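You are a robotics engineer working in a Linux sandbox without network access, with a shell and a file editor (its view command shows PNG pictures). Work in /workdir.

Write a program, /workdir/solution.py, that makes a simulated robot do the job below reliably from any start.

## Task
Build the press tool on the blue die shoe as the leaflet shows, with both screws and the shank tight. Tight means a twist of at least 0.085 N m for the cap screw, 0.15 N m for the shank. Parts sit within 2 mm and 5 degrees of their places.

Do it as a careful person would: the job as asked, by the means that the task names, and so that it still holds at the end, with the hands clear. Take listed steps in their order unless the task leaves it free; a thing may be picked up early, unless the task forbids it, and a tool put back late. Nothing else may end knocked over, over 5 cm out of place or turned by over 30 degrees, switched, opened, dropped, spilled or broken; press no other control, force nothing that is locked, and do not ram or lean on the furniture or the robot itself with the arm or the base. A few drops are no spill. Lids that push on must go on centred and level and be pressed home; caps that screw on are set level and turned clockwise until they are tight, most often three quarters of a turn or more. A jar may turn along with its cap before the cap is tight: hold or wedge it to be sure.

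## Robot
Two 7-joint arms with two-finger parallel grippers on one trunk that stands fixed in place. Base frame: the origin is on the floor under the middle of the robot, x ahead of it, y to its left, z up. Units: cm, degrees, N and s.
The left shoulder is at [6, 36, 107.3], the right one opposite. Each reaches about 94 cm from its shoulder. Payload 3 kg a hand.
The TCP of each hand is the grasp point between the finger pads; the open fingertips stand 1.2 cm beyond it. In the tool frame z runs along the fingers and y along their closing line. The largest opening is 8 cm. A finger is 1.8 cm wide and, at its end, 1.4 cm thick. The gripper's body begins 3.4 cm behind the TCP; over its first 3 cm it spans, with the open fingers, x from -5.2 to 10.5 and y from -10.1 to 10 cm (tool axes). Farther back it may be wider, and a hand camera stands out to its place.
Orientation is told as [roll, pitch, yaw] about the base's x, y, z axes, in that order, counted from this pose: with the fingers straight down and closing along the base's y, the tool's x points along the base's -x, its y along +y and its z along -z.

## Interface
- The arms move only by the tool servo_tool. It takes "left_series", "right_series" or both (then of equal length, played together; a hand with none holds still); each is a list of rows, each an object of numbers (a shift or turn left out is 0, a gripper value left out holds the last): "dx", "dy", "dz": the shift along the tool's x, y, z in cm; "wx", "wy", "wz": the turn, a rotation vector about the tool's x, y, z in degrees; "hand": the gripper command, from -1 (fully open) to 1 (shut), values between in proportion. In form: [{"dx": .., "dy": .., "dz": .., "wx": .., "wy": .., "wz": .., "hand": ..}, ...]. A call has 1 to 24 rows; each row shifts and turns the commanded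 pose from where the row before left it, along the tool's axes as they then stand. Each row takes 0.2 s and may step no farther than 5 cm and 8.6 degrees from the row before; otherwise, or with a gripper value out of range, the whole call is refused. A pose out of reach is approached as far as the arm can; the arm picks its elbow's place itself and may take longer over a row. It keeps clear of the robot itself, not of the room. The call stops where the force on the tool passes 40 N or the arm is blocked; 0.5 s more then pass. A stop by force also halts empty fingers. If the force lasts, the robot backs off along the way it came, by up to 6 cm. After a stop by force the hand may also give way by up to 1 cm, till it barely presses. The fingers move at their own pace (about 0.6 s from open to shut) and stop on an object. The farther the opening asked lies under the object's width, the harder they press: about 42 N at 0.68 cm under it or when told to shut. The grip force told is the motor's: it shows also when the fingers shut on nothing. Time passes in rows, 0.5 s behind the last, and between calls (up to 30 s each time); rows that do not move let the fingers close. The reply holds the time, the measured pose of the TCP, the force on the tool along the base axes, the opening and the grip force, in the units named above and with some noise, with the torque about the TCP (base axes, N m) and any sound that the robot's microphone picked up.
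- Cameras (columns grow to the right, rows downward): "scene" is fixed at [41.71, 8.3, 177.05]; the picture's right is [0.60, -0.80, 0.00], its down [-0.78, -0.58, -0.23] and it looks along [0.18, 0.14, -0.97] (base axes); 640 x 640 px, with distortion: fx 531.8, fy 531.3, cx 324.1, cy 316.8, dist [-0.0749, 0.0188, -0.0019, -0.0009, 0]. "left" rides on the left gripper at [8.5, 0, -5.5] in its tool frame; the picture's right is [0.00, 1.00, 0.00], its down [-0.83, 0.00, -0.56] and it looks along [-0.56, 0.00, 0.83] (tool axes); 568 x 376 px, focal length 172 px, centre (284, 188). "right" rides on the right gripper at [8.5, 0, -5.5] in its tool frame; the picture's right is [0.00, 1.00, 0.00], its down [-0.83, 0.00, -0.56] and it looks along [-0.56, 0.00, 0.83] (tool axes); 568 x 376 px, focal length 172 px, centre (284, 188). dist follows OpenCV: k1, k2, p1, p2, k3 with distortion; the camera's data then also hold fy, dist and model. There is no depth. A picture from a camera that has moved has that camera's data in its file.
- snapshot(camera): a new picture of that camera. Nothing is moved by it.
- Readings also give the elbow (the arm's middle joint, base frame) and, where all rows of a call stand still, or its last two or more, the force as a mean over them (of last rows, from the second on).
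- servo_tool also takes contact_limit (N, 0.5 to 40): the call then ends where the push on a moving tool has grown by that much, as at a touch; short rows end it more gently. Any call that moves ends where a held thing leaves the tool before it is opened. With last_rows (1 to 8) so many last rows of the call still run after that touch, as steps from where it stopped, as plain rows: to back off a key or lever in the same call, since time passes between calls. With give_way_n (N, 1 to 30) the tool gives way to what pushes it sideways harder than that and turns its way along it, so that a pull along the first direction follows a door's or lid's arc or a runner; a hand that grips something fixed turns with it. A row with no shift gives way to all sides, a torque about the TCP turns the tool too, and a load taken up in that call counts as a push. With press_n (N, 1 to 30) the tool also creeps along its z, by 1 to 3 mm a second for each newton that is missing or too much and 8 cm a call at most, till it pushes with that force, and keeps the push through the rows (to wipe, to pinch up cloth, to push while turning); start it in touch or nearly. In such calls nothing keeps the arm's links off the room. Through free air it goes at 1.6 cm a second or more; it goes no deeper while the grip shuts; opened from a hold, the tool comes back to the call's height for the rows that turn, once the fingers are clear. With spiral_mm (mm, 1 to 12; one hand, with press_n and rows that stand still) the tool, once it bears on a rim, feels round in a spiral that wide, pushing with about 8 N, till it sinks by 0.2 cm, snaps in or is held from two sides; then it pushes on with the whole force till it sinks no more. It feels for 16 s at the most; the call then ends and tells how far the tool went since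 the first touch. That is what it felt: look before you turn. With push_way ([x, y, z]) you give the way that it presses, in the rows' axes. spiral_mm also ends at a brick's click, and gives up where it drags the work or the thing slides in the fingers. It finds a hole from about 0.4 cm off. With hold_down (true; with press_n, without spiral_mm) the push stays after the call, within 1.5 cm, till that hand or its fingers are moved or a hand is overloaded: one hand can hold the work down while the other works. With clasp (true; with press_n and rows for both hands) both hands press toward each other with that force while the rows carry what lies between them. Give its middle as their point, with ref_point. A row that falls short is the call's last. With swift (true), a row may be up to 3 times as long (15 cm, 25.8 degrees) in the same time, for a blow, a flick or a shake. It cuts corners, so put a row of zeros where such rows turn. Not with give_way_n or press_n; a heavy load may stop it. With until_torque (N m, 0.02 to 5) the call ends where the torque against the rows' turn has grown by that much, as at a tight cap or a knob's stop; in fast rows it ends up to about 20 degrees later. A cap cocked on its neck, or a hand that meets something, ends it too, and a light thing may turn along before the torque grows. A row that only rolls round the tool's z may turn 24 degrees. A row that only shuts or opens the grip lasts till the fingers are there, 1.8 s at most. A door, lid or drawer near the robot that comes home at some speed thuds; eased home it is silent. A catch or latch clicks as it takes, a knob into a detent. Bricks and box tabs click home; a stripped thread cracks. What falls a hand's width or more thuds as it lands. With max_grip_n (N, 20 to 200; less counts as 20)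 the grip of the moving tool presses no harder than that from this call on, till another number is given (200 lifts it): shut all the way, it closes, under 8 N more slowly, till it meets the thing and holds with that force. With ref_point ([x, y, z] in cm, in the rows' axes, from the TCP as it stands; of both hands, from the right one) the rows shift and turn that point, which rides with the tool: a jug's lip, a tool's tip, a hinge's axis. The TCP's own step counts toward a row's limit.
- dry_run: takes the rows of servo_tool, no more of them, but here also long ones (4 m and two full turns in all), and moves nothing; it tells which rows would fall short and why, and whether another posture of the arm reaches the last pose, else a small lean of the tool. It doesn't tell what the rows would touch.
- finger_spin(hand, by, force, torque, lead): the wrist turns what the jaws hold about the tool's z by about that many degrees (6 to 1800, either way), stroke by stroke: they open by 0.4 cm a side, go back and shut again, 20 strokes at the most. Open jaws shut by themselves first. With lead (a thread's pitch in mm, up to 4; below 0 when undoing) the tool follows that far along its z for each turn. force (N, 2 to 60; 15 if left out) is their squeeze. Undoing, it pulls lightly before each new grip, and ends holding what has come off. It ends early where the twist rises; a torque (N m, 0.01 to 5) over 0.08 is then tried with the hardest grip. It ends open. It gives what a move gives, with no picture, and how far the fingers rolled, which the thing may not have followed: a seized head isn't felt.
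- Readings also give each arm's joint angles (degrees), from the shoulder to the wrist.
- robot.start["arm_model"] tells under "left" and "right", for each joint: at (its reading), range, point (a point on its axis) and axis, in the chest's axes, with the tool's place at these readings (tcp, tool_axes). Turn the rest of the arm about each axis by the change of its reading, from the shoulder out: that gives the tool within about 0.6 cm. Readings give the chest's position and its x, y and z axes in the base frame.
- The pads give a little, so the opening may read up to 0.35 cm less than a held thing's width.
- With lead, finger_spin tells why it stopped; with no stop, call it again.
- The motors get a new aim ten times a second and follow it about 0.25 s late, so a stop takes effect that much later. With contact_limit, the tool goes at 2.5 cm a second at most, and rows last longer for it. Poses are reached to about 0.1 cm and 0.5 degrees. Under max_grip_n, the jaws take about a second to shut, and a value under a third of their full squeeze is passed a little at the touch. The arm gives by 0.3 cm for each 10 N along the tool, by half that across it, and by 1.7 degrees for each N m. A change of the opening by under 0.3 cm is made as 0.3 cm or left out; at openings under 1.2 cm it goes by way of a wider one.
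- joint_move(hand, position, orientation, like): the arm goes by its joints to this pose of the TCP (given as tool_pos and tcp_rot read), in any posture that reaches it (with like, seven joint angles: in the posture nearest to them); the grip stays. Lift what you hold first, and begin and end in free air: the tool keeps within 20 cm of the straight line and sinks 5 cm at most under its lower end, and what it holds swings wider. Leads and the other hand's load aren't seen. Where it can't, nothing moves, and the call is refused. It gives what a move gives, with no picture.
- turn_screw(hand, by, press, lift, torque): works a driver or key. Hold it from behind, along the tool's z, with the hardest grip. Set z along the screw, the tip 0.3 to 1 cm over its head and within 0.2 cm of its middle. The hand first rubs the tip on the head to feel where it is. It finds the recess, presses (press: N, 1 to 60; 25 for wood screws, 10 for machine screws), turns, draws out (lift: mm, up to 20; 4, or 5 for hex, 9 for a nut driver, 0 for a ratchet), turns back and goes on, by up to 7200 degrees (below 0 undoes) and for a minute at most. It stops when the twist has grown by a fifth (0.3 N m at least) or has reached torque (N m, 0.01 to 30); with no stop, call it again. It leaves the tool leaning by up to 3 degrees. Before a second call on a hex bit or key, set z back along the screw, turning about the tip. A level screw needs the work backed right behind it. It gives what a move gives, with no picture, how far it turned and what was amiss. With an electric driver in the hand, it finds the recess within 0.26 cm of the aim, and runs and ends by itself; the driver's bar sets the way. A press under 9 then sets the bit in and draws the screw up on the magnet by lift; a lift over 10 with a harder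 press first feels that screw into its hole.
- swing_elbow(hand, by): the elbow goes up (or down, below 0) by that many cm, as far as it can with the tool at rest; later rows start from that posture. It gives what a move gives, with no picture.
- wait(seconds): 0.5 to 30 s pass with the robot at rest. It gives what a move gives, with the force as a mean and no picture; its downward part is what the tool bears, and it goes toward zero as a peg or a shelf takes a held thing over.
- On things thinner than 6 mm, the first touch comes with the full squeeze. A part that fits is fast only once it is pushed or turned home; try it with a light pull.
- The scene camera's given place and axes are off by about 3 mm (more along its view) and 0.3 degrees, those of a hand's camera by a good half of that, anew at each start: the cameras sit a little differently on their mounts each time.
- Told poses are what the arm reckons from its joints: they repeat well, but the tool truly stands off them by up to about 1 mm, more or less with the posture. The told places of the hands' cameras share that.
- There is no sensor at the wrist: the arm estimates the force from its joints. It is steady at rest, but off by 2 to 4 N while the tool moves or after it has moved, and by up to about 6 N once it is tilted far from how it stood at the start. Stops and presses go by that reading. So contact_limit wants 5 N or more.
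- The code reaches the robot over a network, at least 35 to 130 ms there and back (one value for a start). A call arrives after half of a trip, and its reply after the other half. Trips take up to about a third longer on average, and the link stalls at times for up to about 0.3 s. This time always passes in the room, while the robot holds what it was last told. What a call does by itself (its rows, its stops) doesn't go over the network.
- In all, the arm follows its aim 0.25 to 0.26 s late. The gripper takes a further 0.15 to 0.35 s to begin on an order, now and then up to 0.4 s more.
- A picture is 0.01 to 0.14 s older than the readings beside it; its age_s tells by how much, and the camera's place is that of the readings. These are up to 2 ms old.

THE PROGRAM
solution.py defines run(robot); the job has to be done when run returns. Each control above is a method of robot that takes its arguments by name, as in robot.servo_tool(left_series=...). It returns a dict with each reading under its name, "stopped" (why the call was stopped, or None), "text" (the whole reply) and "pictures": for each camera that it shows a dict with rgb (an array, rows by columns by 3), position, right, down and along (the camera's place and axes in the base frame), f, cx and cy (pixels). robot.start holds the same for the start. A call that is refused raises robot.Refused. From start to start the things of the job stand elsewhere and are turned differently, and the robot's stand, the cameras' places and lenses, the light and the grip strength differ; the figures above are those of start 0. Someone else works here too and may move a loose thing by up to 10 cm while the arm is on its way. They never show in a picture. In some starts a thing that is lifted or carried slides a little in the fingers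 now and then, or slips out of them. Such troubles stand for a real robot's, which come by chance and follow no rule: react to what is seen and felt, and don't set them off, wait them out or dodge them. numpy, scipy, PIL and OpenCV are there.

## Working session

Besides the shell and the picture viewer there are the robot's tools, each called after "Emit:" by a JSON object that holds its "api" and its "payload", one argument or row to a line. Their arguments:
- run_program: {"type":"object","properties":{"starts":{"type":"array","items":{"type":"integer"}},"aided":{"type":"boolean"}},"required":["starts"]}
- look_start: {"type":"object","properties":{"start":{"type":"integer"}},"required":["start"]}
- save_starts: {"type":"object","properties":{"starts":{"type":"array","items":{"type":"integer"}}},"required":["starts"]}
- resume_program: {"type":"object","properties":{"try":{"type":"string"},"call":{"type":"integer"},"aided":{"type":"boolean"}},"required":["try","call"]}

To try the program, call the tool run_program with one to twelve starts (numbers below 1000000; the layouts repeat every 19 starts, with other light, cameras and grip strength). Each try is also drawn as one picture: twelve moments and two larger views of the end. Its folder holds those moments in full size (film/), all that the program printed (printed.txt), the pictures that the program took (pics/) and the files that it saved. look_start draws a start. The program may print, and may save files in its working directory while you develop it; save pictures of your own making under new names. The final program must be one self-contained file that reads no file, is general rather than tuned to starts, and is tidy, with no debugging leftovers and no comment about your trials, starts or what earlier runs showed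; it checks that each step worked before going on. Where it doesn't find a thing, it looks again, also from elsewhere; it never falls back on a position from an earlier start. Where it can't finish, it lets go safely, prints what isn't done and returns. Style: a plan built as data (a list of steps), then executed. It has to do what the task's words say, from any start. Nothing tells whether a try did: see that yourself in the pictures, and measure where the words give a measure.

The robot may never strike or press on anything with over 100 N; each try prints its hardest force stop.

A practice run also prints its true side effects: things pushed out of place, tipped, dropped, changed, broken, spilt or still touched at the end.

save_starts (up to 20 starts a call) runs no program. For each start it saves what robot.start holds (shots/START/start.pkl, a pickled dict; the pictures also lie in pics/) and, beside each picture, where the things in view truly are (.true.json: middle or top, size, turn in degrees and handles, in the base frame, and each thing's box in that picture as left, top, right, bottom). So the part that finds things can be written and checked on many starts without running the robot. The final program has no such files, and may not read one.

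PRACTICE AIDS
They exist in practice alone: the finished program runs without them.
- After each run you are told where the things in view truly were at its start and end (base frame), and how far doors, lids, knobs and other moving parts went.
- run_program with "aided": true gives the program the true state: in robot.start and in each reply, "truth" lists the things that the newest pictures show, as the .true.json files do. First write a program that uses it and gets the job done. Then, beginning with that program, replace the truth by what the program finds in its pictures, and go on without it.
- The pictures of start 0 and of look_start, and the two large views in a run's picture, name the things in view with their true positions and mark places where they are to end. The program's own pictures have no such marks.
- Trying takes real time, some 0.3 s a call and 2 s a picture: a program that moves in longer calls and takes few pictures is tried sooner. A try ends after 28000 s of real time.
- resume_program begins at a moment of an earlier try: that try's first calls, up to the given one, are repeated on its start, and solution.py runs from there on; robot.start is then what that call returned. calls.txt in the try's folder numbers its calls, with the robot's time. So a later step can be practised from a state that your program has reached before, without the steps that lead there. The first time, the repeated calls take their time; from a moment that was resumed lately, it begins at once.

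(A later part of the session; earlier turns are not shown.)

```bash
cd /workdir && cat src/g_handling.py
```

```text
# ------------------------------------------------------------------------------------------ keeping track of the parts

# Height of each part's foot over the shoe's foot, once it is put in.
LEVEL = {SHOE: 0.0, PILLAR: 0.5, BUSH: 1.5, STRIPPER: 3.7, SPRING: 4.5, PUNCH_PLATE: 7.5, PUNCH: 4.0,
         BRIDGE: 8.7, SCREW: 8.65, SHANK: 10.05}
NEARBY, ASTRAY = 3.0, 16.0    # how far a part may have gone that has tipped over, or fallen


@dataclass(frozen=True)
class Seat:
    """A part's place in the press tool."""
    kind: Kind
    x: float               # along the shoe
    guide: Kind            # the part that shows where it goes in
    entry: float           # how far over its place it begins to go in
    lifts: tuple = (0,)    # how far over its place it may be let go, to slide home by itself; best first

    def on(self, kind):
        """Its pose in the frame of the shoe, or of a plate under it."""
        return upright(self.x, 0, LEVEL[self.kind] - LEVEL[kind])

    def __str__(self):
        return f"the {'' if not self.x else 'left ' if self.x < 0 else 'right '}{self.kind.name}"


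def both(kind, x, *details):
    return [Seat(kind, side * x, *details) for side in (-1, 1)]


STACK = [*both(PILLAR, PILLAR_X, SHOE, 1.9), *both(BUSH, PUNCH_X, SHOE, 0.9), Seat(STRIPPER, 0, PILLAR, 5.8),
         *both(SPRING, PILLAR_X, PILLAR, 5.0, (0, 1.0)), Seat(PUNCH_PLATE, 0, PILLAR, 2.0),
         *both(PUNCH, PUNCH_X, PUNCH_PLATE, 4.7, (0.3, 1.3)), Seat(BRIDGE, 0, PUNCH_PLATE, 0.9)]
SCREWS = both(SCREW, SCREW_X, BRIDGE, 1.85, (0, 0.7))
TOP = Seat(SHANK, 0, BRIDGE, 0.45)


class Finder(Planner):
    """Tells exactly where parts are, and looks for those that have gone."""

    def __init__(self, robot):
        super().__init__(robot)
        self.surveyed = False
        self.vain_searches = 0

    def place_of(self, seat):
        return self.shoe.pose @ seat.on(SHOE)

    def find_all(self):
        wanted = {PILLAR: 2, BUSH: 2, SPRING: 2, STRIPPER: 1, PUNCH_PLATE: 1, BRIDGE: 1, DRIVER: 1}
        self.surveyed = True
        for aside in (0, 6, -6):
            self.survey(aside)
            complete = all(len(self.loose(kind) + self.built(kind)) == count for kind, count in wanted.items())
            if self.shoe and self.leaflets and complete:
                return
        if not self.shoe:
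            raise Trouble("the die shoe is not to be seen")

    def calibrate(self):
        for hand in self.hands[::-1]:
            self.make_room(hand)
            views = []
            for yaw, height, opening in ((0, 14.5, WIDEST), (-100 * hand.sign, 12, 4.5), (0, 10, 1.5)):
                self.travel(hand, hand.within_reach(Pose(self.shoe.pose.out(height * UP), tool_axes(yaw)), 2), opening)
                views.append(hand.look())
            self.shift(self.shoe, hand.calibrate(views, self.shoe.pose))

    def sight(self, views, thing, spread):
        """A thing's pose as the views show it, or None if it is not there."""
        kind, others = thing.kind, self.others(thing)
        swing = int(2 + 3 * spread) if kind.box or thing.pose.tilt > 15 else 0
        start = search(views, kind, thing.pose, spread, range(-swing, swing + 1), others)
        rise = min(spread / 2, 0.15) * (len(views) > 1)
        pose, support = refine(views, kind, thing.pose, (spread, spread, rise, 0, 0, swing), start, others)
        return Pose(np.r_[pose.pos[:2], thing.pose.pos[2]], pose.axes) if support > 0.4 else None

    def sight_leaning(self, views, thing, socket, depth, spread):
        """The pose of a rod that may lean in its hole, or None; socket is its pose when upright."""
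        others, pivot = self.others(thing), Pose(socket.out(depth / 2 * UP))
        shift = search(views, thing.kind, socket, spread, others=others).pos - socket.pos
        lean = turn(np.degrees(np.cross(UP, shift)) / (0.75 * thing.kind.height - depth / 2))
        start = Pose(pivot.pos, lean) @ pivot.inverse() @ socket
        pose, support = refine(views, thing.kind, socket, (0.02, 0.02, 0.03, 2, 2, 0), start, others, pivot)
        return pose if support > 0.4 else None

    def sight_loose(self, views, thing, spread):
        """Brings a loose thing's pose up to date, with that of what it stands in."""
        if thing.holder:
            self.sight_loose(views, thing.holder, spread)
        if thing.holder and thing.kind is DRIVER:
            pose = self.sight_leaning(views, thing, thing.holder.pose @ DRIVER_IN_STAND, 3.5, 0.6)
        else:
            pose = self.sight(views, thing, 0.12 if thing.holder else spread)
        if not pose:
            thing.doubt = NEARBY
            raise Trouble(f"the {thing.kind.name} is no longer where it was")
        self.shift(thing, pose)

    def sight_built(self, views, kind):
        """The pose of the shoe, or of a plate on it, as this hand sees it from here."""
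        pose = self.sight(views, self.built(kind)[0], 0.45)
        if not pose:
            raise Trouble(f"the {kind.name} is not to be made out")
        if kind is not SHOE:
            self.shift(self.built(kind)[0], pose)
        return pose

    def sight_seat(self, views, seat):
        """The poses at which a part goes into its seat and comes to rest there."""
        if seat.guide is not PILLAR:
            return [self.sight_built(views, seat.guide) @ seat.on(seat.guide)] * 2
        shoe = self.sight_built(views, SHOE)
        tops = []
        for pillar in self.built(PILLAR):
            x = PILLAR_X * np.sign(shoe.into(pillar.pose.pos)[0])
            if seat.x in (0, x):
                socket = shoe @ upright(x, 0, LEVEL[PILLAR])
                pose = self.sight_leaning(views, pillar, socket, 1.9, 0.15) or socket
                tops.append((x, socket.into(pose.out(PILLAR.height * UP))[:2]))
        swing = sum(np.degrees(shift[1] / (2 * x)) for x, shift in tops)
        place = shoe @ seat.on(SHOE)
        return place @ upright(*np.mean([shift for _, shift in tops], 0), 0, swing), place

    def sight_seated(self, thing, seat, hand=None, sunk=0.0):
        """Looks whether a part is down in its seat, or that far lower, and notes its pose if it is."""
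        kind, others, guide = thing.kind, self.others(thing), SHOE if seat.guide is PILLAR else seat.guide
        top = self.place_of(seat).out(kind.height * UP)
        views = self.look_around(hand or self.hand_for(top), Pose(top + 3 * UP, FINGERS_DOWN))
        place = (self.sight_built(views, guide) @ seat.on(guide)).shifted(-sunk * UP)
        if kind is PILLAR:
            thing.pose = place
            return bool(self.sight_leaning(views, thing, place, 1.9, 0.15))
        shifts = np.array(list(product((-0.08, 0, 0.08), (-0.08, 0, 0.08), np.arange(0, 1.0, 0.1))))
        scores = edge_score(views, kind, place, shifts, others) - 0.05 * shifts[:, 2]
        slack = (0.1, 0.1, 0.3, 0, 0, 2) if kind.box else (0.03, 0.03, 0.3, 0, 0, 0)
        pose, support = refine(views, kind, place, slack, place.shifted(shifts[scores.argmax()]), others, place)
        if support < (0.62 if kind.stands else 0.4) or pose.pos[2] > place.pos[2] + 0.34:
            return False
        thing.pose = Pose(np.r_[pose.pos[:2], place.pos[2]], pose.axes)
        return True

    def places_to_look(self, thing, others, guesses):
        """Where a part that has gone may be, from ever wider looks; each new search looks from elsewhere."""
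        near = np.r_[thing.middle[:2], TABLE + 1] + 7 * np.sqrt(self.vain_searches) * heading(137 * self.vain_searches)
        if thing.doubt <= NEARBY:
            yield thing.middle
        for spread, height in ((ASTRAY, 14), (34, 26)):
            views, spots = self.look_down(near + height * UP), []
            for _, pose in locate(views, thing.kind, near, spread, others, guesses):
                spot = Thing(thing.kind, pose).middle
                if len(spots) < 3 and all(np.linalg.norm(spot - other) > NEARBY for other in spots):
                    spots.append(spot)
                    yield spot

    def relocate(self, thing):
        """Finds a part however it stands or lies."""
        kind, sockets, score, pose = thing.kind, self.sockets(thing), 0, None
        seats = [seat for seat in [*STACK, *SCREWS, TOP] if seat.kind is kind][len(self.built(kind)):]
        others = [other for other in self.things if other is not thing]
        guesses = [thing.pose, *sockets, *map(self.place_of, seats)]
        under = [seat for seat in seats if np.linalg.norm((self.place_of(seat).pos - thing.pose.pos)[:2]) < 1]
        with suppress(Trouble):
            if under and self.sight_seated(thing, under[0]):
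                thing.doubt = 0
                return
        for spot in self.places_to_look(thing, others, guesses):
            best = locate(self.look_down(spot + 6 * UP), kind, spot, NEARBY, others, guesses)[0]
            score, pose = best if best[0] > score else (score, pose)
            if score > 0.72:
                break
        self.vain_searches = 0 if score > 0.58 else self.vain_searches + 1
        if self.vain_searches:
            self.surveyed = False
            raise Trouble(f"the {kind.name} is nowhere to be seen")
        if kind.box:
            turned = thing.pose.yaw - pose.yaw
            pose = pose @ upright(0, 0, 0, turned - wrap(turned, 90 if kind is STAND else 180))
        self.shift(thing, pose)
        thing.holder, thing.doubt, thing.handled = None, 0, True
        for socket in sockets:
            if any(np.linalg.norm(way_up.pos - socket.pos) < 0.6 for way_up in thing.ways_up):
                thing.pose, thing.holder = socket, self.holder_for(kind)


# ------------------------------------------------------------------------------------------------------ handling parts

# Where to aim after each miss, along the tool's x and y.
HOPS = 0.14 * np.array([(0, 0, 0), (0, 0, 0), (1, 0, 0), (-1, 0, 0), (0, 1, 0), (0, -1, 0)])


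def between_pads(kind, held):
    """A part's pose in the tool frame once the pads have centred it."""
    if kind.box:
        righting = np.cross(held.axes[:, 1] * np.sign(held.axes[1, 1]), [0, 1, 0])
    else:
        righting = np.cross(held.axes[:, 2], unit(held.axes[:, 2] * [1, 0, 1]))
    return Pose(held.pos * [1, 0, 1], turn(np.degrees(righting)) @ held.axes)


class Fitter(Finder):
    """Takes parts and puts them into their places."""

    def __init__(self, robot):
        super().__init__(robot)
        self.stance = None    # the hand and the tool pose that it is making for

    def take(self, grasp):
        """Looks at a thing from several sides, grips it and lifts it."""
        hand, thing, kind, tool = grasp.hand, grasp.thing, grasp.thing.kind, grasp.tools[0]
        thing.pose = min(thing.ways_up, key=lambda pose: (pose.inverse() @ tool @ grasp.hold.inverse()).tilt)
        hold, clear = thing.pose.inverse() @ tool, thing.top - tool.pos[2] + 2.2
        self.make_room(hand)
        self.stance = hand, tool
        self.travel(hand, tool.shifted((clear + 5.5) * UP), kind.width + GAP)
        self.sight_loose([hand.look()], thing, 0.25 if thing.handled else 1.0)
        around = self.look_around(hand, (thing.pose @ hold).shifted(clear * UP))
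        self.travel(hand, (thing.pose @ hold).shifted(clear * UP), kind.width + GAP)
        for views in ([hand.look()], around):
            self.sight_loose(views, thing, 0.25)
        tool, axis = thing.pose @ hold, thing.pose.axes[:, 2] if thing.holder else UP
        thing.handled, thing.doubt = True, NEARBY
        touched = hand.feel(tool.shifted((clear - 0.3) * axis), tool, limit=8, step=0.5)
        if touched and hand.pose.pos[2] > tool.pos[2] + 0.3:
            hand.back_off(clear * UP)
            raise Trouble(f"the fingers met something over the {kind.name}")
        hand.fingers(0)
        grasp.hold = grasp.first_hold = between_pads(kind, hand.pose.inverse() @ thing.pose).inverse()
        self.load, thing.holder = grasp, None
        self.check_grip()
        self.stance = None
        if hand.feel(hand.aim.shifted((4.0 if kind is DRIVER else 2.5) * axis), limit=18, step=0.5):
            self.check_grip()
            self.let_go()
            raise Trouble(f"the {kind.name} does not come free")

    def check_grip(self):
        """Makes sure that the load is still in the fingers."""
        hand, thing = self.load.hand, self.load.thing
        thing.pose = hand.pose @ self.load.hold.inverse()
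        if abs(hand.opening + 0.1 - thing.kind.width) > 0.3:
            self.let_go()
            thing.doubt = NEARBY if thing.pose.pos[2] < TABLE + 4 else ASTRAY
            raise Trouble(f"the {thing.kind.name} is not in the fingers")

    def check_load(self, views):
        """Sees how the load sits in the fingers, and leaves it out of the views."""
        self.check_grip()
        load, kind = self.load, self.load.thing.kind
        close, level = [view.from_tool() for view in views], Pose(np.zeros(3), self.stance[1].axes.T)
        level = level @ upright(0, 0, 0, load.hand.yaw_of(self.stance[1]))
        held = find_slide(close, kind, load.hold.inverse(), -level.axes[:, 2], load.misses > 0)
        drop, swing = (0.02, 3) if load.misses and not kind.reversible else (0.1, 1 if kind.box else 0.2)
        slack = (0.1, 0.04, drop, 0.5, swing, 0.5) if kind.box else (0.02, 0.03, drop, 0.2, swing, 0)
        exact, support = refine(close, kind, held, slack, frame=level)
        load.hold = (exact if support > 0.5 and kind is not DRIVER else held).inverse()
        for view in views:
            view.cover(view.tool.out(load.hold.into(skin(kind))))

    def tool_for(self, goal, stance):
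        """The tool pose nearest to stance that holds the load at goal."""
        now = stance @ self.load.hold.inverse()
        change = turn(np.degrees(np.cross(now.axes[:, 2], goal.axes[:, 2])))
        if self.load.thing.kind.box:
            change = turn([0, 0, wrap(bearing(goal.axes[:, 1]) - bearing(now.axes[:, 1]), 180)]) @ change
        return Pose(goal.pos, change @ now.axes) @ self.load.hold

    def bring(self, stance, entry, aim):
        """Carries the load to just over where it goes in; gives the tool's poses for those that aim(views) tells."""
        hand, hop = self.load.hand, stance.axes @ HOPS[self.load.misses % len(HOPS)] * [1, 1, 0]
        self.stance = hand, stance
        views = self.look_around(hand, stance.shifted((entry + 2.3) * UP))
        self.check_load(views)
        tools = [self.tool_for(goal, stance).shifted(hop) for goal in aim(views)]
        self.travel(hand, tools[0].shifted((entry + 1.6) * UP))
        for height in (1.0, 0.65, 0.4):
            hand.move(tools[0].shifted((entry + height) * UP), point=self.load.hold.inverse().pos)
        return tools

    def lower(self, first, last, entry, end=-0.45):
        """Lowers the load by feel: softly into its hole at the tool pose first, and on to end over last."""
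        def short():
            self.check_grip()
            return hand.pose.pos[2] - last.pos[2]

        load, hand = self.load, self.load.hand
        limit = 10 if load.thing.kind.reversible else 6
        touched = entry and hand.feel(first.shifted((entry - 0.65) * UP), limit=limit, step=0.12)
        if not touched or short() < max(entry - 0.4, 0.28):
            for hop in HOPS:
                hand.feel(last.shifted(hop + end * UP))
                if short() < max(end, 0) + 0.3 or not entry:
                    return
                hand.follow([hand.aim.shifted(0.4 * UP)] * 2 + [last.shifted(hop + (short() + 0.3) * UP)])
            if entry - short() > 1.2 - 0.3 * min(load.misses, 3):
                return
            load.hold = load.first_hold
        elif short() > entry + 0.25:
            load.hold = (hand.pose @ load.hold.inverse()).shifted((entry - short()) * UP).inverse() @ hand.pose
        load.misses += 1
        hand.back_off((max(entry - short(), 0) + 2) * UP)
        raise Trouble(f"the {load.thing.kind.name} does not go in")

    def let_go(self):
        hand = self.load.hand
        self.load = None
        hand.fingers(hand.opening + GAP)
        hand.back_off(3.5 * UP)

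    def fetch(self, things, places):
        """Has one of the things in the hand, ready for the first of the places that allows it.

        Gives that place and the tool's pose there, or None.
        """
        for place in places:
            if self.load:
                cost, stance = self.best_stance(self.load.hand, self.load.thing, place, self.load.hold)
                if np.isfinite(cost):
                    return place, stance
            elif grasp := self.plan_grasp(things, [place]):
                self.take(grasp)
                return place, grasp.tools[-1]
        return None

    def to_hand(self, kind):
        """The parts of a kind from which the next is to be chosen."""
        if not self.loose(kind):
            self.things.append(Thing(kind, self.shoe.pose, doubt=ASTRAY))
            raise Trouble(f"no {kind.name} has been found")
        return [thing for thing in self.loose(kind) if thing.handled] or self.loose(kind)

    def put_down(self, place, stance):
        """Sets the load into its hole in the block or the stand, or on the bench."""
        def aim(views):
            if holder:
                self.sight_loose(views, holder, 0.6)
            return [holder.pose @ inside if holder else place] * 2

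        hand, thing = self.load.hand, self.load.thing
        holder = self.holder_for(thing.kind) if place.pos[2] > TABLE + 0.1 and place.tilt < 5 else None
        inside, depth = (holder.pose.inverse() @ place, holder.top - place.pos[2]) if holder else (None, 0)
        self.lower(*self.bring(stance, depth, aim), depth)
        self.let_go()
        self.stance = None
        thing.pose, thing.holder = holder.pose @ inside if holder else place, holder
        thing.doubt = NEARBY if place.tilt > 5 or thing.kind.box else 0
        if holder:
            self.sight_loose([hand.look()], thing, 0.3)

    def lay_down(self):
        """Lowers the load, however it is held, till it touches the bare bench, and lets go."""
        hand, thing = self.load.hand, self.load.thing
        for spot in self.free_spots(thing)[:1]:
            self.travel(hand, Pose(spot + 14 * UP, tool_axes(hand.easy_yaw(spot))))
        hand.feel(hand.aim.shifted((TABLE + 1.3 - hand.aim.pos[2]) * UP))
        self.check_grip()
        self.let_go()

    def push(self, thing):
        """Pushes a thing that cannot be gripped where it is into the open."""
        thing.handled, thing.doubt = True, NEARBY
        hand, path, shift = self.plan_push(thing)
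        self.make_room(hand)
        self.stance = hand, path[0]
        self.travel(hand, path[0].shifted(4 * UP), 0)
        if hand.feel(path[0], limit=8, step=0.5):
            hand.back_off(0.25 * UP)
        hand.feel(hand.aim.shifted(path[-1].pos - path[0].pos), limit=10, step=0.5)
        hand.back_off(UP - 0.6 * unit(shift))
        thing.pose = thing.pose.shifted(shift)

    def set_aside(self, thing):
        """Moves a thing to where it can be taken with a new grip."""
        places = chain([] if thing.holder else self.sockets(thing), self.resting_places(thing))
        found = (self.load or self.plan_grasp([thing], [])) and self.fetch([thing], places)
        if found:
            self.put_down(*found)
        elif self.load:
            self.lay_down()
        elif thing.holder:
            raise Trouble(f"the {thing.kind.name} cannot be brought from where it is")
        else:
            self.push(thing)

    def gather(self, kind):
        """Brings the parts that stand far out to where a hand takes them with ease."""
        if self.load:
            self.set_aside(self.load.thing)
        for thing in self.loose(kind):
            grasp = self.cheapest_grasp([thing], [])
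            if grasp and grasp.tools[0].tilt < 170:
                self.set_aside(thing)

    def insert(self, seat):
        """Takes a part and lowers it into its seat; gives the hand and the part."""
        place = self.place_of(seat)
        for _ in range(4):
            things = self.to_hand(seat.kind)
            lifts = () if on_end(seat.kind, things[0].pose) else seat.lifts
            if found := self.fetch(things, [place.shifted(lift * UP) for lift in lifts]):
                break
            self.set_aside(self.load.thing if self.load else things[0])
            self.recover()
        else:
            raise Trouble(f"no grip is found for the {seat.kind.name}")
        hand, thing, lift = self.load.hand, self.load.thing, found[0].pos - place.pos
        first, last = self.bring(found[1].shifted(-lift), seat.entry, lambda views: self.sight_seat(views, seat))
        self.lower(first, last, seat.entry, lift[2] if lift[2] > 0.5 else -0.45)
        if seat.kind.box:
            hand.settle(last)
        self.let_go()
        thing.pose, self.stance = place, None
        return hand, thing

    def fit(self, seat):
        """Has a part put into its seat, unless a search has found one there, and sees that it sits."""
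        home = Thing(seat.kind, self.place_of(seat))
        thing = min(self.to_hand(seat.kind), key=lambda part: np.linalg.norm(part.middle - home.middle))
        seems_home = not self.load and home.contains(thing.pose.out(core(seat.kind))).all()
        if not (seems_home and self.sight_seated(thing, seat)):
            hand, thing = self.insert(seat)
            if not self.sight_seated(thing, seat, hand):
                raise Trouble(f"the {seat.kind.name} is not seen in its place")
        thing.built, thing.doubt = True, 0
        thing.holder = self.built(seat.guide)[0] if seat.guide in (PUNCH_PLATE, BRIDGE) and not seat.kind.box else None

    def recover(self):
        """After a trouble, makes sure what the hand holds and where each thing is."""
        stance, self.stance = self.stance, None
        if self.load:
            self.load.hand.fingers(0)
            try:
                self.check_grip()
            except Trouble:
                stance = None
        if stance:
            self.failed.append(stance)
        while gone := [thing for thing in self.things if thing.doubt and thing is not (self.load and self.load.thing)]:
            if gone[0].handled or self.surveyed or self.load:
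                self.relocate(gone[0])
            else:
                self.find_all()
```

```bash
cd /workdir && cat src/f_bench.py
```

```text
# --------------------------------------------------------------------------------------------------- knowing the bench

TALLEST = TABLE + 13.2
HIGH = TABLE + 29.0
WALL_ROOM = 17.0    # how far the TCP and the wrist stay from the wall, for the forearm's sake


class Bench:
    """What stands where, and how the hands get about between it."""

    def __init__(self, robot):
        self.robot = robot
        self.hands = [Hand(robot, "left"), Hand(robot, "right")]
        self.chart = Chart()
        self.things = []
        self.leaflets = []
        self.shoe = None
        self.load = None    # the grasp of what a hand holds
        self.bare = None    # for each cell of the chart, how far the bare bench reaches around it
        self.wall = -50.0   # the y at which the bench ends on the right; this near until it has been seen

    def loose(self, kind):
        return [thing for thing in self.things if thing.kind is kind and not thing.built]

    def built(self, kind):
        return [thing for thing in self.things if thing.kind is kind and thing.built]

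    def others(self, thing):
        return [other for other in self.things if other is not thing
                and np.linalg.norm(other.pose.pos - thing.pose.pos) < 25]

    def shift(self, thing, pose):
        """Gives a thing a new pose, and what it holds goes along."""
        for other in self.things:
            if other.holder is thing:
                other.pose = pose @ thing.pose.inverse() @ other.pose
        thing.pose = pose

    def obstacles(self, but=()):
        return np.vstack([skins(thing for thing in self.things if thing not in but), *map(leaflet_skin, self.leaflets)])

    def overview(self, aside=0.0):
        """Pictures of the whole bench from both hands and from the scene camera."""
        views = []
        for hand in sorted(self.hands, key=lambda h: h.aim.pos[2]):
            for x in (70, 54):
                self.travel(hand, Pose(np.array([x - aside, 2 + 24 * hand.sign + aside, HIGH]), tool_axes(0)), WIDEST)
                views.append(hand.look())
        return views, View(self.robot.snapshot(camera="scene")["pictures"]["scene"])

    def survey(self, aside=0.0):
        """Finds anew all that is not built in yet."""
        views, scene = self.overview(aside)
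        self.leaflets = find_leaflets(views, self.chart) or self.leaflets
        if self.shoe is None:
            for pose in find_boxes(views, SHOE, TABLE, self.chart)[:1]:
                self.shoe = Thing(SHOE, pose, built=True)
                self.things = [self.shoe] + [Thing(kind, pose @ upright(*place), True, self.shoe)
                                             for kind, place in SHOE_FIXINGS]
        green = (self.chart.paint(views, "green", TABLE)[0] > 0.5).astype(np.uint8)
        self.bare = cv2.distanceTransform(cv2.medianBlur(green, 5), cv2.DIST_L2, 3) * self.chart.cell
        self.wall = self.chart.xy[self.bare > 3, 1].min(initial=0) - 3
        self.things = [thing for thing in self.things if thing.built]
        for pose in find_boxes(views, BLOCK, TABLE, self.chart)[:1]:
            self.add_block(views, pose)
        self.add_plates(views)
        for kind in (BUSH, SPRING):
            poses = [pose for pose in find_blobs(views + [scene], kind) if not self.taken(pose.pos)]
            self.things += [Thing(kind, pose) for pose in poses[:2 - len(self.built(kind))]]
        for pose in find_blobs(views + [scene], DRIVER)[:1]:
            view = max(views, key=lambda v: v.shows(pose.out(skin(STAND))).mean() ** 3 * v.scale(pose.pos))
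            stand = Thing(STAND, search([view], STAND, pose, 2.0, range(0, 90, 3), [Thing(DRIVER, pose)]))
            self.things += [stand, Thing(DRIVER, stand.pose @ DRIVER_IN_STAND, holder=stand)]

    def taken(self, point):
        """Whether a known flat thing covers this place."""
        return any(thing.kind.box and (np.abs(thing.pose.into(point)[:2]) < np.divide(thing.kind.box, 2)).all()
                   for thing in self.things)

    def add_block(self, views, pose):
        def stocked(block):
            return [Thing(kind, block.pose @ upright(*place), holder=block) for kind, place in BLOCK_PLACES]

        def evidence(thing):
            return sum(edge_score([view], thing.kind, thing.pose, nudges, [thing.holder]).max() for view in near)

        near = sorted(views, key=lambda view: np.linalg.norm(view.camera.pos - pose.pos))[:2]
        nudges = np.array([(x, y, 0) for x in np.arange(-0.4, 0.5, 0.2) for y in np.arange(-0.4, 0.5, 0.2)])
        block = max((Thing(BLOCK, pose @ upright(0, 0, 0, yaw)) for yaw in (0, 180)),
                    key=lambda trial: sum(map(evidence, stocked(trial))))
        self.things.append(block)
        for kind in (PILLAR, PUNCH, SCREW, SHANK):
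            stock = sorted((thing for thing in stocked(block) if thing.kind is kind), key=evidence)
            self.things += stock[len(self.built(kind)):]

    def add_plates(self, views):
        def brightness(pose):
            points = pose.out([(x, y, 1.0) for x in (-5, -2.6, 0, 2.6, 5) for y in (-1, 1)])
            return np.median(np.concatenate([sample(view.hsv, view.project(points))[view.shows(points), 2]
                                             for view in views]))

        for kinds in ((BRIDGE,), (PUNCH_PLATE, STRIPPER)):
            kinds = [kind for kind in kinds if not self.built(kind)]
            if kinds:
                poses = [pose for pose in find_boxes(views, kinds[0], PLATE_REST, self.chart, 4)
                         if not self.taken(pose.pos)]
                self.things += [Thing(*pair) for pair in zip(kinds, sorted(poses[:len(kinds)], key=brightness))]
        for bridge in self.loose(BRIDGE):
            rest = min((bridge.pose @ upright(0, y, TABLE - PLATE_REST) for y in (-7.2, 7.2)),
                       key=lambda trial: sum(view.share("green", trial.out(skin(REST))) for view in views))
            self.things += [Thing(kind, rest @ upright(*place)) for kind, place in REST_PIECES]

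    def holder_for(self, kind):
        return next(iter(self.loose(STAND if kind is DRIVER else BLOCK)), None)

    def sockets(self, thing):
        """The poses of a thing in the free holes of the block or the stand that take it."""
        holder = self.holder_for(thing.kind)
        holes = [upright(*at) for kind, at in BLOCK_PLACES if kind is thing.kind]
        holes += [DRIVER_IN_STAND] * (thing.kind is DRIVER)
        return [holder.pose @ hole for hole in holes if holder and all(
            other is thing or np.linalg.norm(other.pose.pos - holder.pose.out(hole.pos)) > 1
            for other in self.loose(thing.kind))]

    def room_at(self, spots, thing):
        """How far the bench is bare around each spot, but for the thing."""
        bare = sample(self.bare, (spots[:, :2] - self.chart.xy[0, 0]) / self.chart.cell)
        return np.minimum(bare, KDTree(self.obstacles([thing])[:, :2]).query(spots[:, :2])[0])

    def free_spots(self, thing):
        """A few places on the bare bench near the shoe, those with the most room first."""
        spots = self.chart.points(TABLE)[::6, ::6].reshape(-1, 3)
        room = self.room_at(spots, thing)
        away = np.linalg.norm((spots[:, :2] - [60, self.shoe.pose.pos[1]]) * [1, 0.6], axis=1)
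        merit = np.where((room > 4) & (spots[:, 0] > 44), np.minimum(room, 10) - (away / 9) ** 2, -np.inf)
        found = []
        while len(found) < 4 and np.isfinite(merit.max()):
            found.append(spots[merit.argmax()])
            merit[np.linalg.norm(spots - found[-1], axis=1) < 7] = -np.inf
        return found

    def load_of(self, hand):
        return self.load if self.load and self.load.hand is hand else None

    def headroom(self, hand, tools, floor=TABLE):
        """The least height of the TCP at which hand and load, placed like these tools, clear all things."""
        def cells(points):
            return tuple(np.clip(np.round(points[:, :2] + [0, 100]).astype(int), 0, 199).T)

        load = self.load_of(hand)
        points, heights = self.obstacles([load and load.thing]), np.full((200, 200), floor)
        np.maximum.at(heights, cells(points), points[:, 2])
        heights = cv2.dilate(heights, cv2.getStructuringElement(cv2.MORPH_ELLIPSE, (7, 7)))
        body = np.vstack([box_points(*box, 3) for box in HAND_BOXES + finger_boxes(0) + finger_boxes(6)])
        carried = load.hold.into(skin(load.thing.kind)) if load else np.zeros((0, 3))
        needs = []
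        for tool in map(hand.within_reach, tools):
            forearm = [arc(end - 6 * UP, 4, 8)[0] for end in hand.forearm(tool)]
            parts = np.vstack([tool.out(body), tool.out(carried) - UP, *forearm])
            needs.append((heights[cells(parts)] - parts[:, 2]).max() + tool.pos[2])
        return max(needs) + 1.5

    def travel(self, hand, goal, opening=None):
        """Up, over all that is or may be near the way, and down to the goal; an empty hand takes the opening."""
        start = hand.aim
        far = np.linalg.norm((goal.pos - start.pos)[:2]) > 10
        skewed = far and hand.skewed
        height = self.headroom(hand, [start] + hand.way(start, goal, 2, 10), TALLEST if far else TABLE)
        height = max(height + 5 * skewed, start.pos[2], goal.pos[2])
        if start.pos[2] < height - 0.1:
            hand.move(hand.within_reach(Pose(np.r_[start.pos[:2], height], start.axes), 0.2))
        if skewed:
            with suppress(self.robot.Refused):
                hand.unskew()
        over = [Pose(np.r_[goal.pos[:2], height], goal.axes)] * bool(goal.pos[2] < height - 0.1)
        hand.move(*over, goal, opening=None if self.load_of(hand) else opening)

    def parking(self, hand):
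        """Where a hand waits: high up at its own side, the right one clear of the wall."""
        spot = (52, 56) if hand.sign > 0 else (58, self.wall + 22)
        return Pose(np.array([*spot, HIGH + 2]), tool_axes(0))

    def make_room(self, hand):
        other = self.hands[hand.sign > 0]
        if np.linalg.norm(other.aim.pos - self.parking(other).pos) > 3:
            self.travel(other, self.parking(other))

    def apart(self, hand, point):
        """How far a point is from where the other hand waits."""
        return hand.sign * (point[1] - self.parking(self.hands[hand.sign > 0]).pos[1])

    def hand_for(self, point):
        """A hand that reaches the point with its fingers straight down, the nearer one if both do."""
        hand = max(self.hands, key=lambda hand: (
            self.apart(hand, point) > 25, min(hand.spare_reach(Pose(point, FINGERS_DOWN)), 2.5),
            -np.linalg.norm(hand.aim.pos - point)))
        self.make_room(hand)
        return hand

    def look_around(self, hand, tool, turns=(-90, 90)):
        """Pictures from the tool pose, or as near over it as there is room, with the wrist at each of the turns."""
        turns = sorted(turns, reverse=bool(hand.wound(hand.aim) > 0))
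        tool = tool @ upright(0, 0, 0, hand.wound(tool) - turns[0])
        tool.pos[2] = max(tool.pos[2], self.headroom(hand, hand.roll(tool, turns[0] - turns[-1])))
        self.travel(hand, hand.within_reach(tool, 0.45), WIDEST)
        views = [hand.look()]
        for angle in -np.diff(turns):
            hand.glide(hand.roll(hand.aim, angle, 18))
            views.append(hand.look())
        for view, sheet in product(views, map(leaflet_skin, self.leaflets)):
            ahead = sheet[view.camera.into(sheet)[:, 2] > 0.3]
            if view.shows(ahead).any():
                view.cover(ahead)
        return views

    def look_down(self, point):
        """Pictures from three sides, with the TCP of a hand at the point."""
        point = np.maximum(point, (42, self.wall + WALL_ROOM, 0))
        hand = self.hand_for(point)
        return self.look_around(hand, hand.within_reach(Pose(point, FINGERS_DOWN), 1.0), (-115, 0, 115))


# ------------------------------------------------------------------------------------------------------ choosing grips

LEANS = (0, 8, -8, 14, -14, 20, -20, 27, -27, -34, -42)
GAP = 0.8    # how much wider than a part the fingers open


@dataclass(eq=False)
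class Grasp:
    hand: Hand
    thing: Thing
    hold: Pose                # the tool in the thing's frame
    tools: list               # the tool's poses where it takes the thing and at the goals
    cost: float
    first_hold: Pose = None   # the hold as it was when the fingers shut
    misses: int = 0           # how often the thing has met a rim since


def tip_depth(lean):
    """How far over a face the TCP is when the fingertips just clear it."""
    return np.abs(heading(lean)) @ [1.2, 0.9, 0] + 0.13


def holds(kind, pose, lean):
    """The ways in which a tool with this lean may sit on a part as it stands or lies, with their costs."""
    usual = kind.grip + tip_depth(lean) - tip_depth(0)
    if on_end(kind, pose):
        for end in (-1, 1):
            spot = np.array([end * (kind.box[0] / 2 - 1.5), 0, kind.grip])
            yield max(lean, 0), Pose(spot, turn([0, 90 * end, 0]) @ tool_axes(0, -lean))
        return
    if kind.box:
        face, cost = (end_over_end(kind), max(lean, 0)) if pose.tilt > 90 else (upright(0, 0, 0), 0)
        for x, z in product((0, -1.5, 1.5, -3, 3), np.unique(np.maximum(usual, tip_depth(lean) + [-1, 0, 0.25]))):
            yield cost + 4 * abs(x) + 10 * (z - usual), face @ Pose(np.array([x - 0.35, 0, z]), tool_axes(0, lean))
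        return
    if pose.tilt < 15:
        yield 0, Pose(usual * UP, tool_axes(0, lean))
        return
    low, high, radius = kind.drums[-1]
    waist = high - min((high - low) / 2, 1.3)
    for along in np.arange(waist, min(waist - 0.1, low + 2.5), -1.6):
        spot = pose.out(along * UP) + max(tip_depth(lean) - radius, 0) * UP
        for yaw in bearing(pose.axes[:, 2]) + np.array([0, 180]):
            yield 0.5 * (waist - along), pose.inverse() @ Pose(spot, tool_axes(yaw, lean))


class Planner(Bench):
    """Chooses the hand and the grip for a thing."""

    def __init__(self, robot):
        super().__init__(robot)
        self.failed = []    # (hand, tool pose) of each stance that has not worked

    def stance_cost(self, hand, tool, opening, points):
        """How awkward a tool pose is; infinite where it is out of reach or too near to something."""
        lean = 180 - tool.tilt
        if lean > 64 or abs(tool.axes[2, 1]) > 0.5:
            return np.inf
        spare = min(hand.spare_reach(tool), hand.spare_reach(tool.shifted(8 * UP)))
        twist, wrist = abs(hand.wound(tool)), hand.wrist(tool)
        apart = min(self.apart(hand, tool.pos), self.apart(hand, wrist))
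        if spare < 0.45 or twist > 135 or apart < 23 or min(tool.pos[1], wrist[1]) < self.wall + WALL_ROOM:
            return np.inf
        fingers, body = hand_clearance(tool, opening, points, hand.forearm(tool))
        if fingers < 0.08 or body < 0.4:
            return np.inf
        failures = sum(other is hand and np.linalg.norm(tried.pos - tool.pos) < 1.2
                       and np.linalg.norm(tried.axes - tool.axes) < 0.4 for other, tried in self.failed)
        elbow_at_wall = 0.4 * max(lean - 35, 0) * (hand.sign < 0)
        return (lean / 6 + elbow_at_wall + 4 * max(1.5 - spare, 0) + (twist / 90) ** 2 + 0.1 * max(34 - apart, 0)
                + 12 * max(0.6 - fingers, 0) + 4 * max(1.6 - body, 0) + 10 * failures)

    def best_stance(self, hand, thing, pose, hold, points=None):
        """The cheapest tool pose that holds the thing at pose, turned any way that it may be, with its cost."""
        points = self.obstacles([thing]) if points is None else points
        points = points[np.linalg.norm(points - pose.pos, axis=1) < 32]
        tools = [pose @ upright(0, 0, 0, yaw) @ hold for yaw in thing.kind.turns]
        return min(((self.stance_cost(hand, tool, thing.kind.width + GAP, points), tool) for tool in tools),
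                   key=lambda stance: stance[0])

    def cheapest_grasp(self, things, goals):
        best = Grasp(None, None, None, [], np.inf)
        obstacles = {thing: self.obstacles([thing]) for thing in things}
        starts = [(thing, pose) for thing in things for pose in thing.ways_up]
        for lean, (thing, start), hand in product(LEANS, starts, self.hands):
            for cost, hold in holds(thing.kind, start, lean):
                tools = []
                for pose in [start, *goals]:
                    if cost + abs(lean) / 6 * (not tools) >= best.cost:
                        break
                    extra, tool = self.best_stance(hand, thing, pose, hold, obstacles[thing])
                    cost, tools = cost + extra, tools + [tool]
                else:
                    best = min(best, Grasp(hand, thing, hold, tools, cost), key=lambda grasp: grasp.cost)
        return best if best.hand else None

    def plan_grasp(self, things, goals):
        """The best way to take one of the things and bring it to the goals without a new grip, or None."""
        for _ in range(8):
            grasp = self.cheapest_grasp(things, goals)
            if not grasp or all(tool.tilt > 165 for tool in grasp.tools):
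                return grasp
            self.make_room(grasp.hand)
            for count in range(1, len(grasp.tools) + 1):
                if not grasp.hand.reaches(grasp.tools[:count]):
                    self.failed.append((grasp.hand, grasp.tools[count - 1]))
                    break
            else:
                return grasp
        return None

    def resting_places(self, thing):
        """Poses on the bare bench in which a thing can be let go to stand, or else to lie handily."""
        kind, spots = thing.kind, self.free_spots(thing)
        if kind.stands:
            yield from (resting(kind, spot, yaw) for spot, yaw in product(spots, (-90, 0) if kind.box else (0,)))
        if kind.box and not kind.recess:
            return
        if kind.stands:
            yield from (resting(kind, spot, yaw, 24) for spot, yaw in product(spots, (0, -60, 60)))
        if kind.recess:
            yield from (resting(kind, spot, yaw, 90) for spot, yaw in product(spots, (90, -90)))
        points, lies = self.obstacles([thing]), []
        for spot, yaw in product(spots, range(0, 360, 30)):
            pose = resting(kind, spot, yaw, lying_tilt(kind))
            tool = pose @ next(holds(kind, pose, LEANS[-1]))[1]
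            if thing.pose.tilt > 150 and len(kind.drums) > 1:
                pose = resting(kind, spot + 0.7 * UP, yaw, 120)
            lies.append((min(self.stance_cost(hand, tool, WIDEST, points) for hand in self.hands), pose))
        yield from (pose for cost, pose in sorted(lies, key=lambda lie: lie[0])[:6] if np.isfinite(cost))

    def pushes(self, thing, points):
        """Level shifts that would bring a thing to where a hand takes it with ease, best first."""
        def cost_after(shift):
            pose = thing.pose.shifted(shift)
            return min(20, *[self.best_stance(hand, thing, pose, hold, points)[0]
                             for hand in self.hands for _, hold in holds(thing.kind, pose, 0)])

        lengthwise, steps = bearing(thing.pose.axes[:, 0 if thing.kind.box else 2]), np.arange(1, 16)[:, None]
        shifts = np.array([steps * heading(lengthwise + angle) for angle in range(0, 360, 15)])
        middles = thing.middle + shifts.reshape(-1, 3)
        free = possible(thing.kind, middles, np.tile(thing.pose.axes, (len(middles), 1, 1)), self.others(thing))
        shifts = shifts[:, 2::3][np.logical_and.accumulate(free.reshape(shifts.shape[:2]), 1)[:, 2::3]]
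        room = np.minimum(self.room_at(thing.middle + shifts, thing), 6)
        rights_it = -4 * unit(shifts) @ thing.pose.axes[:, 2] * (thing.kind is BRIDGE)
        costs = [cost_after(shift) + 0.2 * np.linalg.norm(shift) for shift in shifts]
        return shifts[np.argsort(costs - room - rights_it)]

    def plan_push(self, thing):
        """A hand, the poses through which its shut fingertips push a thing into the open, and the thing's shift.

        The bridge is pushed near its top, so that it tips over if it stands on its side.
        """
        body, points = thing.pose.out(skin(thing.kind)), self.obstacles([thing])
        points = points[np.linalg.norm(points - thing.middle, axis=1) < 40]
        level = thing.top - 1.1 if thing.kind is BRIDGE else max(body[:, 2].min(), TABLE)
        with_body, under = np.vstack([points, body]), np.r_[thing.middle[:2], level]
        for shift in self.pushes(thing, points):
            way, plans = unit(shift), []
            rear = under + ((body - under) @ way).min() * way
            for hand, yaw, lean, aside in product(self.hands, range(0, 360, 90), LEANS, (0, -0.7, 0.7)):
                axes = tool_axes(bearing(way) + yaw, lean)
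                tool = Pose(rear + aside * np.cross(UP, way) + (tip_depth(lean) + 0.1) * UP, axes)
                path = [tool.shifted(by) for by in np.linspace(-(2 + abs(lean) / 40) * way, shift - 1.2 * way, 8)]
                rides_up = 1.8 * axes[:, 2] @ way > min((radius for *_, radius in thing.kind.drums), default=0.5)
                cost = 3 * abs(aside) + (np.inf if rides_up else self.stance_cost(hand, path[0], 0, with_body))
                if np.isfinite(cost):
                    plans.append((cost, hand, path))
            for _, hand, path in sorted(plans, key=lambda plan: plan[0]):
                if all(np.isfinite(self.stance_cost(hand, tool, 0, points)) for tool in path[1:]):
                    return hand, path, shift
        raise Trouble(f"the {thing.kind.name} cannot be reached where it is")
```

```bash
cd /workdir && cat dev/lg.sh; ls runs | tail -5; dev/lg.sh 036_start68 485 540
```

```text
#!/bin/bash
# lg.sh run from to [grep pattern] : log lines by my call number
awk -v a=$2 -v b=$3 '$1>=a&&$1<=b' /workdir/runs/$1/log.txt | grep -E "${4:-.}" | sed -E 's/ tilt \[-?0\. +-?0\.\]//; s/, /,/g; s/ +/ /g; s/ ey -?[0-9]+( J[-0-9\/]+)?//; s/ t[0-9]+ / /; s/stopped in row ([0-9]+) \([a-z ]+\)/r\1/' | cut -c1-${W:-230}
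035_start64
035_start68
036_start63
036_start64
036_start68
485 look_around<look_down l [61.81,18.98,88.95] [-0.1,0.1,172.9] F [0.0,0.2,0.5] Tz -0.13 w 7.99 0.1 
487 LOCATE clamp bridge [481,484,487] spread 16.0 score 0.44 [48.5 3.93 76.85] tilt 35 TRUE err [-2.2 1.83 1.95] y-163.0 t180
488 move<travel l [61.82,18.99,94.93] [0.2,0.1,173.0] F [-0.7,-0.4,0.3] Tz -0.17 w 7.99 0.0 
489 unskew<travel l [61.85,18.96,94.94] [0.2,-0.2,172.9] F [0.4,0.3,-1.0] Tz -0.21 w 7.99 0.1 
490 move<travel l [48.58,3.95,82.77] [-0.1,0.3,153.0] F [-0.6,0.2,-0.2] Tz 0.05 w 7.99 0.1 
493 look_around<look_down l [48.57,3.97,82.82] [0.1,-0.1,-91.9] F [-0.1,0.2,0.3] Tz -0.12 w 7.99 0.1 
496 look_around<look_down l [48.54,3.95,82.79] [-0.1,-0.1,23.2] F [-0.3,-0.3,0.3] Tz -0.1 w 7.99 0.0 
498 LOCATE clamp bridge [492,495,498] spread 3.0 score 0.88 [50.71 2.05 74.9 ] tilt 180 TRUE err [ 0.01 -0.05 -0. ] y-163.0 t180
499 move<travel l [48.48,3.98,104.97] [-0.1,-0.1,23.1] F [0.1,-0.7,-0.2] Tz -0.22 w 7.99 0.1 
500 unskew<travel l [48.47,3.97,105.04] [-0.1,-0.1,23.1] F [-0.1,0.9,-0.5] Tz -0.08 w 7.99 0.0 
501 move<travel l [51.99,55.99,104.95] [0.0,0.0,0.1] F [-0.3,-0.7,0.5] Tz -0.04 w 7.99 0.1 
502 dry every row is in reach
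503 dry every row is in reach
503 PLAN clamp bridge right cost 38.9 [48.18 1.26 75.99] yaw 197 lean -42 [53.82 0.09 81.45] yaw 90 lean 48
504 move<travel r [50.1,-6.42,104.97] [0.2,33.5,157.9] F [2.2,-1.0,-1.4] Tz -0.06 w 4.39 0.1 
505 move<travel r [48.13,1.34,83.61] [-0.3,41.9,-163.0] F [0.3,-0.8,-2.3] Tz -0.01 w 4.39 0.0 
507 fit sight<sight_loose clamp bridge [507] [50.81 2.08 75.8 ] yaw 17.7 moved [0.1 0.03 0. ] sup 0.71 TRUE err [ 0.11 -0.02 -0. ] y-163.0 t180
508 move<travel r [48.27,1.32,81.21] [-9.8,41.0,-177.3] F [-0.3,0.7,-0.1] Tz -0.16 w 7.99 0.0 
511 look_around<take r [48.24,1.32,81.26] [10.2,-41.0,2.6] F [0.0,0.2,-2.2] Tz -0.24 w 7.99 0.0 
514 move<travel r [48.25,1.3,81.15] [2.1,15.8,138.1] F [0.6,1.3,-1.5] Tz -0.13 w 4.39 0.0 
515 move<travel r [48.22,1.35,78.0] [-0.1,42.0,-162.3] F [0.6,0.8,-1.3] Tz -0.17 w 4.39 0.3 
517 fit sight<sight_loose clamp bridge [517] [50.68 2.03 75.8 ] yaw 17.6 moved [-0.13 -0.05 0. ] sup 0.68 TRUE err [-0.02 -0.07 -0. ] y-163.0 t180
517 fit sight<sight_loose clamp bridge [510,513] [50.68 2.02 75.87] yaw 17.2 moved [ 0. -0.01 0.07] sup 0.77 TRUE err [-0.02 -0.08 0.07] y-163.0 t180
518 feel<take r contact=8 [48.12,1.22,75.98] [-0.1,42.0,-162.8] F [0.4,0.5,-1.6] Tz 0.01 w 4.39 0.1 
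519 fingers<take r [48.1,1.23,75.99] [-0.1,42.0,-162.8] F [0.5,1.1,-1.3] Tz -0.03 w 3.59 44.5 
520 feel<take r contact=18 [48.11,1.21,78.49] [-0.1,41.8,-162.8] F [0.1,0.6,-7.0] Tz -0.25 w 3.59 45.0 
521 move<travel r [48.04,1.22,84.24] [-0.2,41.8,-162.8] F [1.1,-0.7,-7.3] Tz -0.18 w 3.59 45.4 
522 move<travel r [53.14,0.33,84.33] [-43.7,5.3,-178.2] F [-1.3,2.3,-6.1] Tz -0.29 w 3.59 45.5 !! the right forearm leant on something,up to 25 N r11: the arm was blocked
522 PRINT r: the right arm did not get there: r11: the arm was blocked
523 fingers<recover r [53.15,0.33,84.32] [-43.7,5.3,-178.2] F [-1.1,2.3,-5.9] Tz -0.27 w 3.59 45.3 !! the right forearm leant on something,up to 14 N
524 move<travel r [53.13,0.44,84.28] [-44.0,4.9,-178.1] F [-0.4,0.8,-6.5] Tz -0.22 w 3.59 45.4 !! the right forearm leant on something,up to 35 N r2: the arm was blocked
524 PRINT r: the right arm did not get there: r2: the arm was blocked
525 fingers<recover r [53.12,0.44,84.29] [-43.9,4.9,-178.0] F [-0.5,0.7,-6.8] Tz -0.19 w 3.59 45.2 !! the right forearm leant on something,up to 22 N
526 move<travel r [53.03,0.56,84.35] [-44.0,4.5,-177.6] F [0.4,0.6,-6.1] Tz -0.1 w 3.59 44.9 !! the right forearm leant on something,up to 34 N hardest press of base,trunk or arm so far: 32 N r2: the arm was blocked
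526 PRINT r: the right arm did not get there: r2: the arm was blocked
527 fingers<recover r [53.04,0.56,84.35] [-44.0,4.5,-177.6] F [0.5,0.6,-6.0] Tz -0.09 w 3.59 44.6 !! the right forearm leant on something,up to 28 N hardest press of base,trunk or arm so far: 32 N
528 move<travel r [53.02,0.6,84.36] [-44.2,4.4,-177.6] F [-0.2,0.6,-5.5] Tz -0.12 w 3.59 44.8 !! the right forearm leant on something,up to 36 N hardest press of base,trunk or arm so far: 32 N r2: the arm was blocked (forearm on s
528 PRINT r: the right arm did not get there: r2: the arm was blocked (forearm on something outside)
529 fingers<recover r [53.02,0.6,84.37] [-44.2,4.4,-177.6] F [-0.2,0.4,-5.9] Tz -0.14 w 3.59 45.2 !! the right forearm leant on something,up to 25 N hardest press of base,trunk or arm so far: 32 N
530 move<travel r [52.99,0.63,84.37] [-44.2,4.2,-177.7] F [-1.1,0.7,-5.1] Tz -0.14 w 3.59 45.4 !! the right forearm leant on something,up to 32 N hardest press of base,trunk or arm so far: 32 N r2: the arm was blocked (forearm on 
530 PRINT r: the right arm did not get there: r2: the arm was blocked (forearm on something outside)
531 fingers<recover r [53.0,0.63,84.37] [-44.2,4.2,-177.7] F [-0.8,0.5,-5.1] Tz -0.14 w 3.59 45.1 !! the right forearm leant on something,up to 12 N hardest press of base,trunk or arm so far: 32 N
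532 move<travel r [52.96,0.69,84.35] [-44.5,4.3,-177.4] F [-0.9,1.1,-4.6] Tz -0.21 w 3.59 44.8 !! the right forearm leant on something,up to 30 N hardest press of base,trunk or arm so far: 32 N r2: the arm was blocked
532 PRINT r: the right arm did not get there: r2: the arm was blocked
533 move<travel r [52.87,0.74,84.38] [-44.4,4.0,-177.2] F [-0.5,1.1,-4.4] Tz -0.12 w 3.59 44.9 !! the right forearm leant on something,up to 29 N hardest press of base,trunk or arm so far: 32 N r2: the arm was blocked (forearm on 
534 move<travel r [52.84,0.8,84.73] [-44.4,4.1,-177.3] F [-2.1,1.5,-5.0] Tz -0.35 w 3.59 44.7 !! the right forearm leant on something,up to 40 N hardest press of base,trunk or arm so far: 38 N r2: the arm was blocked (forearm on s
534 PRINT Not done: r; t
537 PRINT END pi30.3 pi42.7 bu12.4 bu10.7 pl24.9y-10 sp17.5 sp21.8 pl23.7y-10 pu30.9 pu33.9 br11.8/126y-56 sc25.7 sc32.8 sh26.0
```

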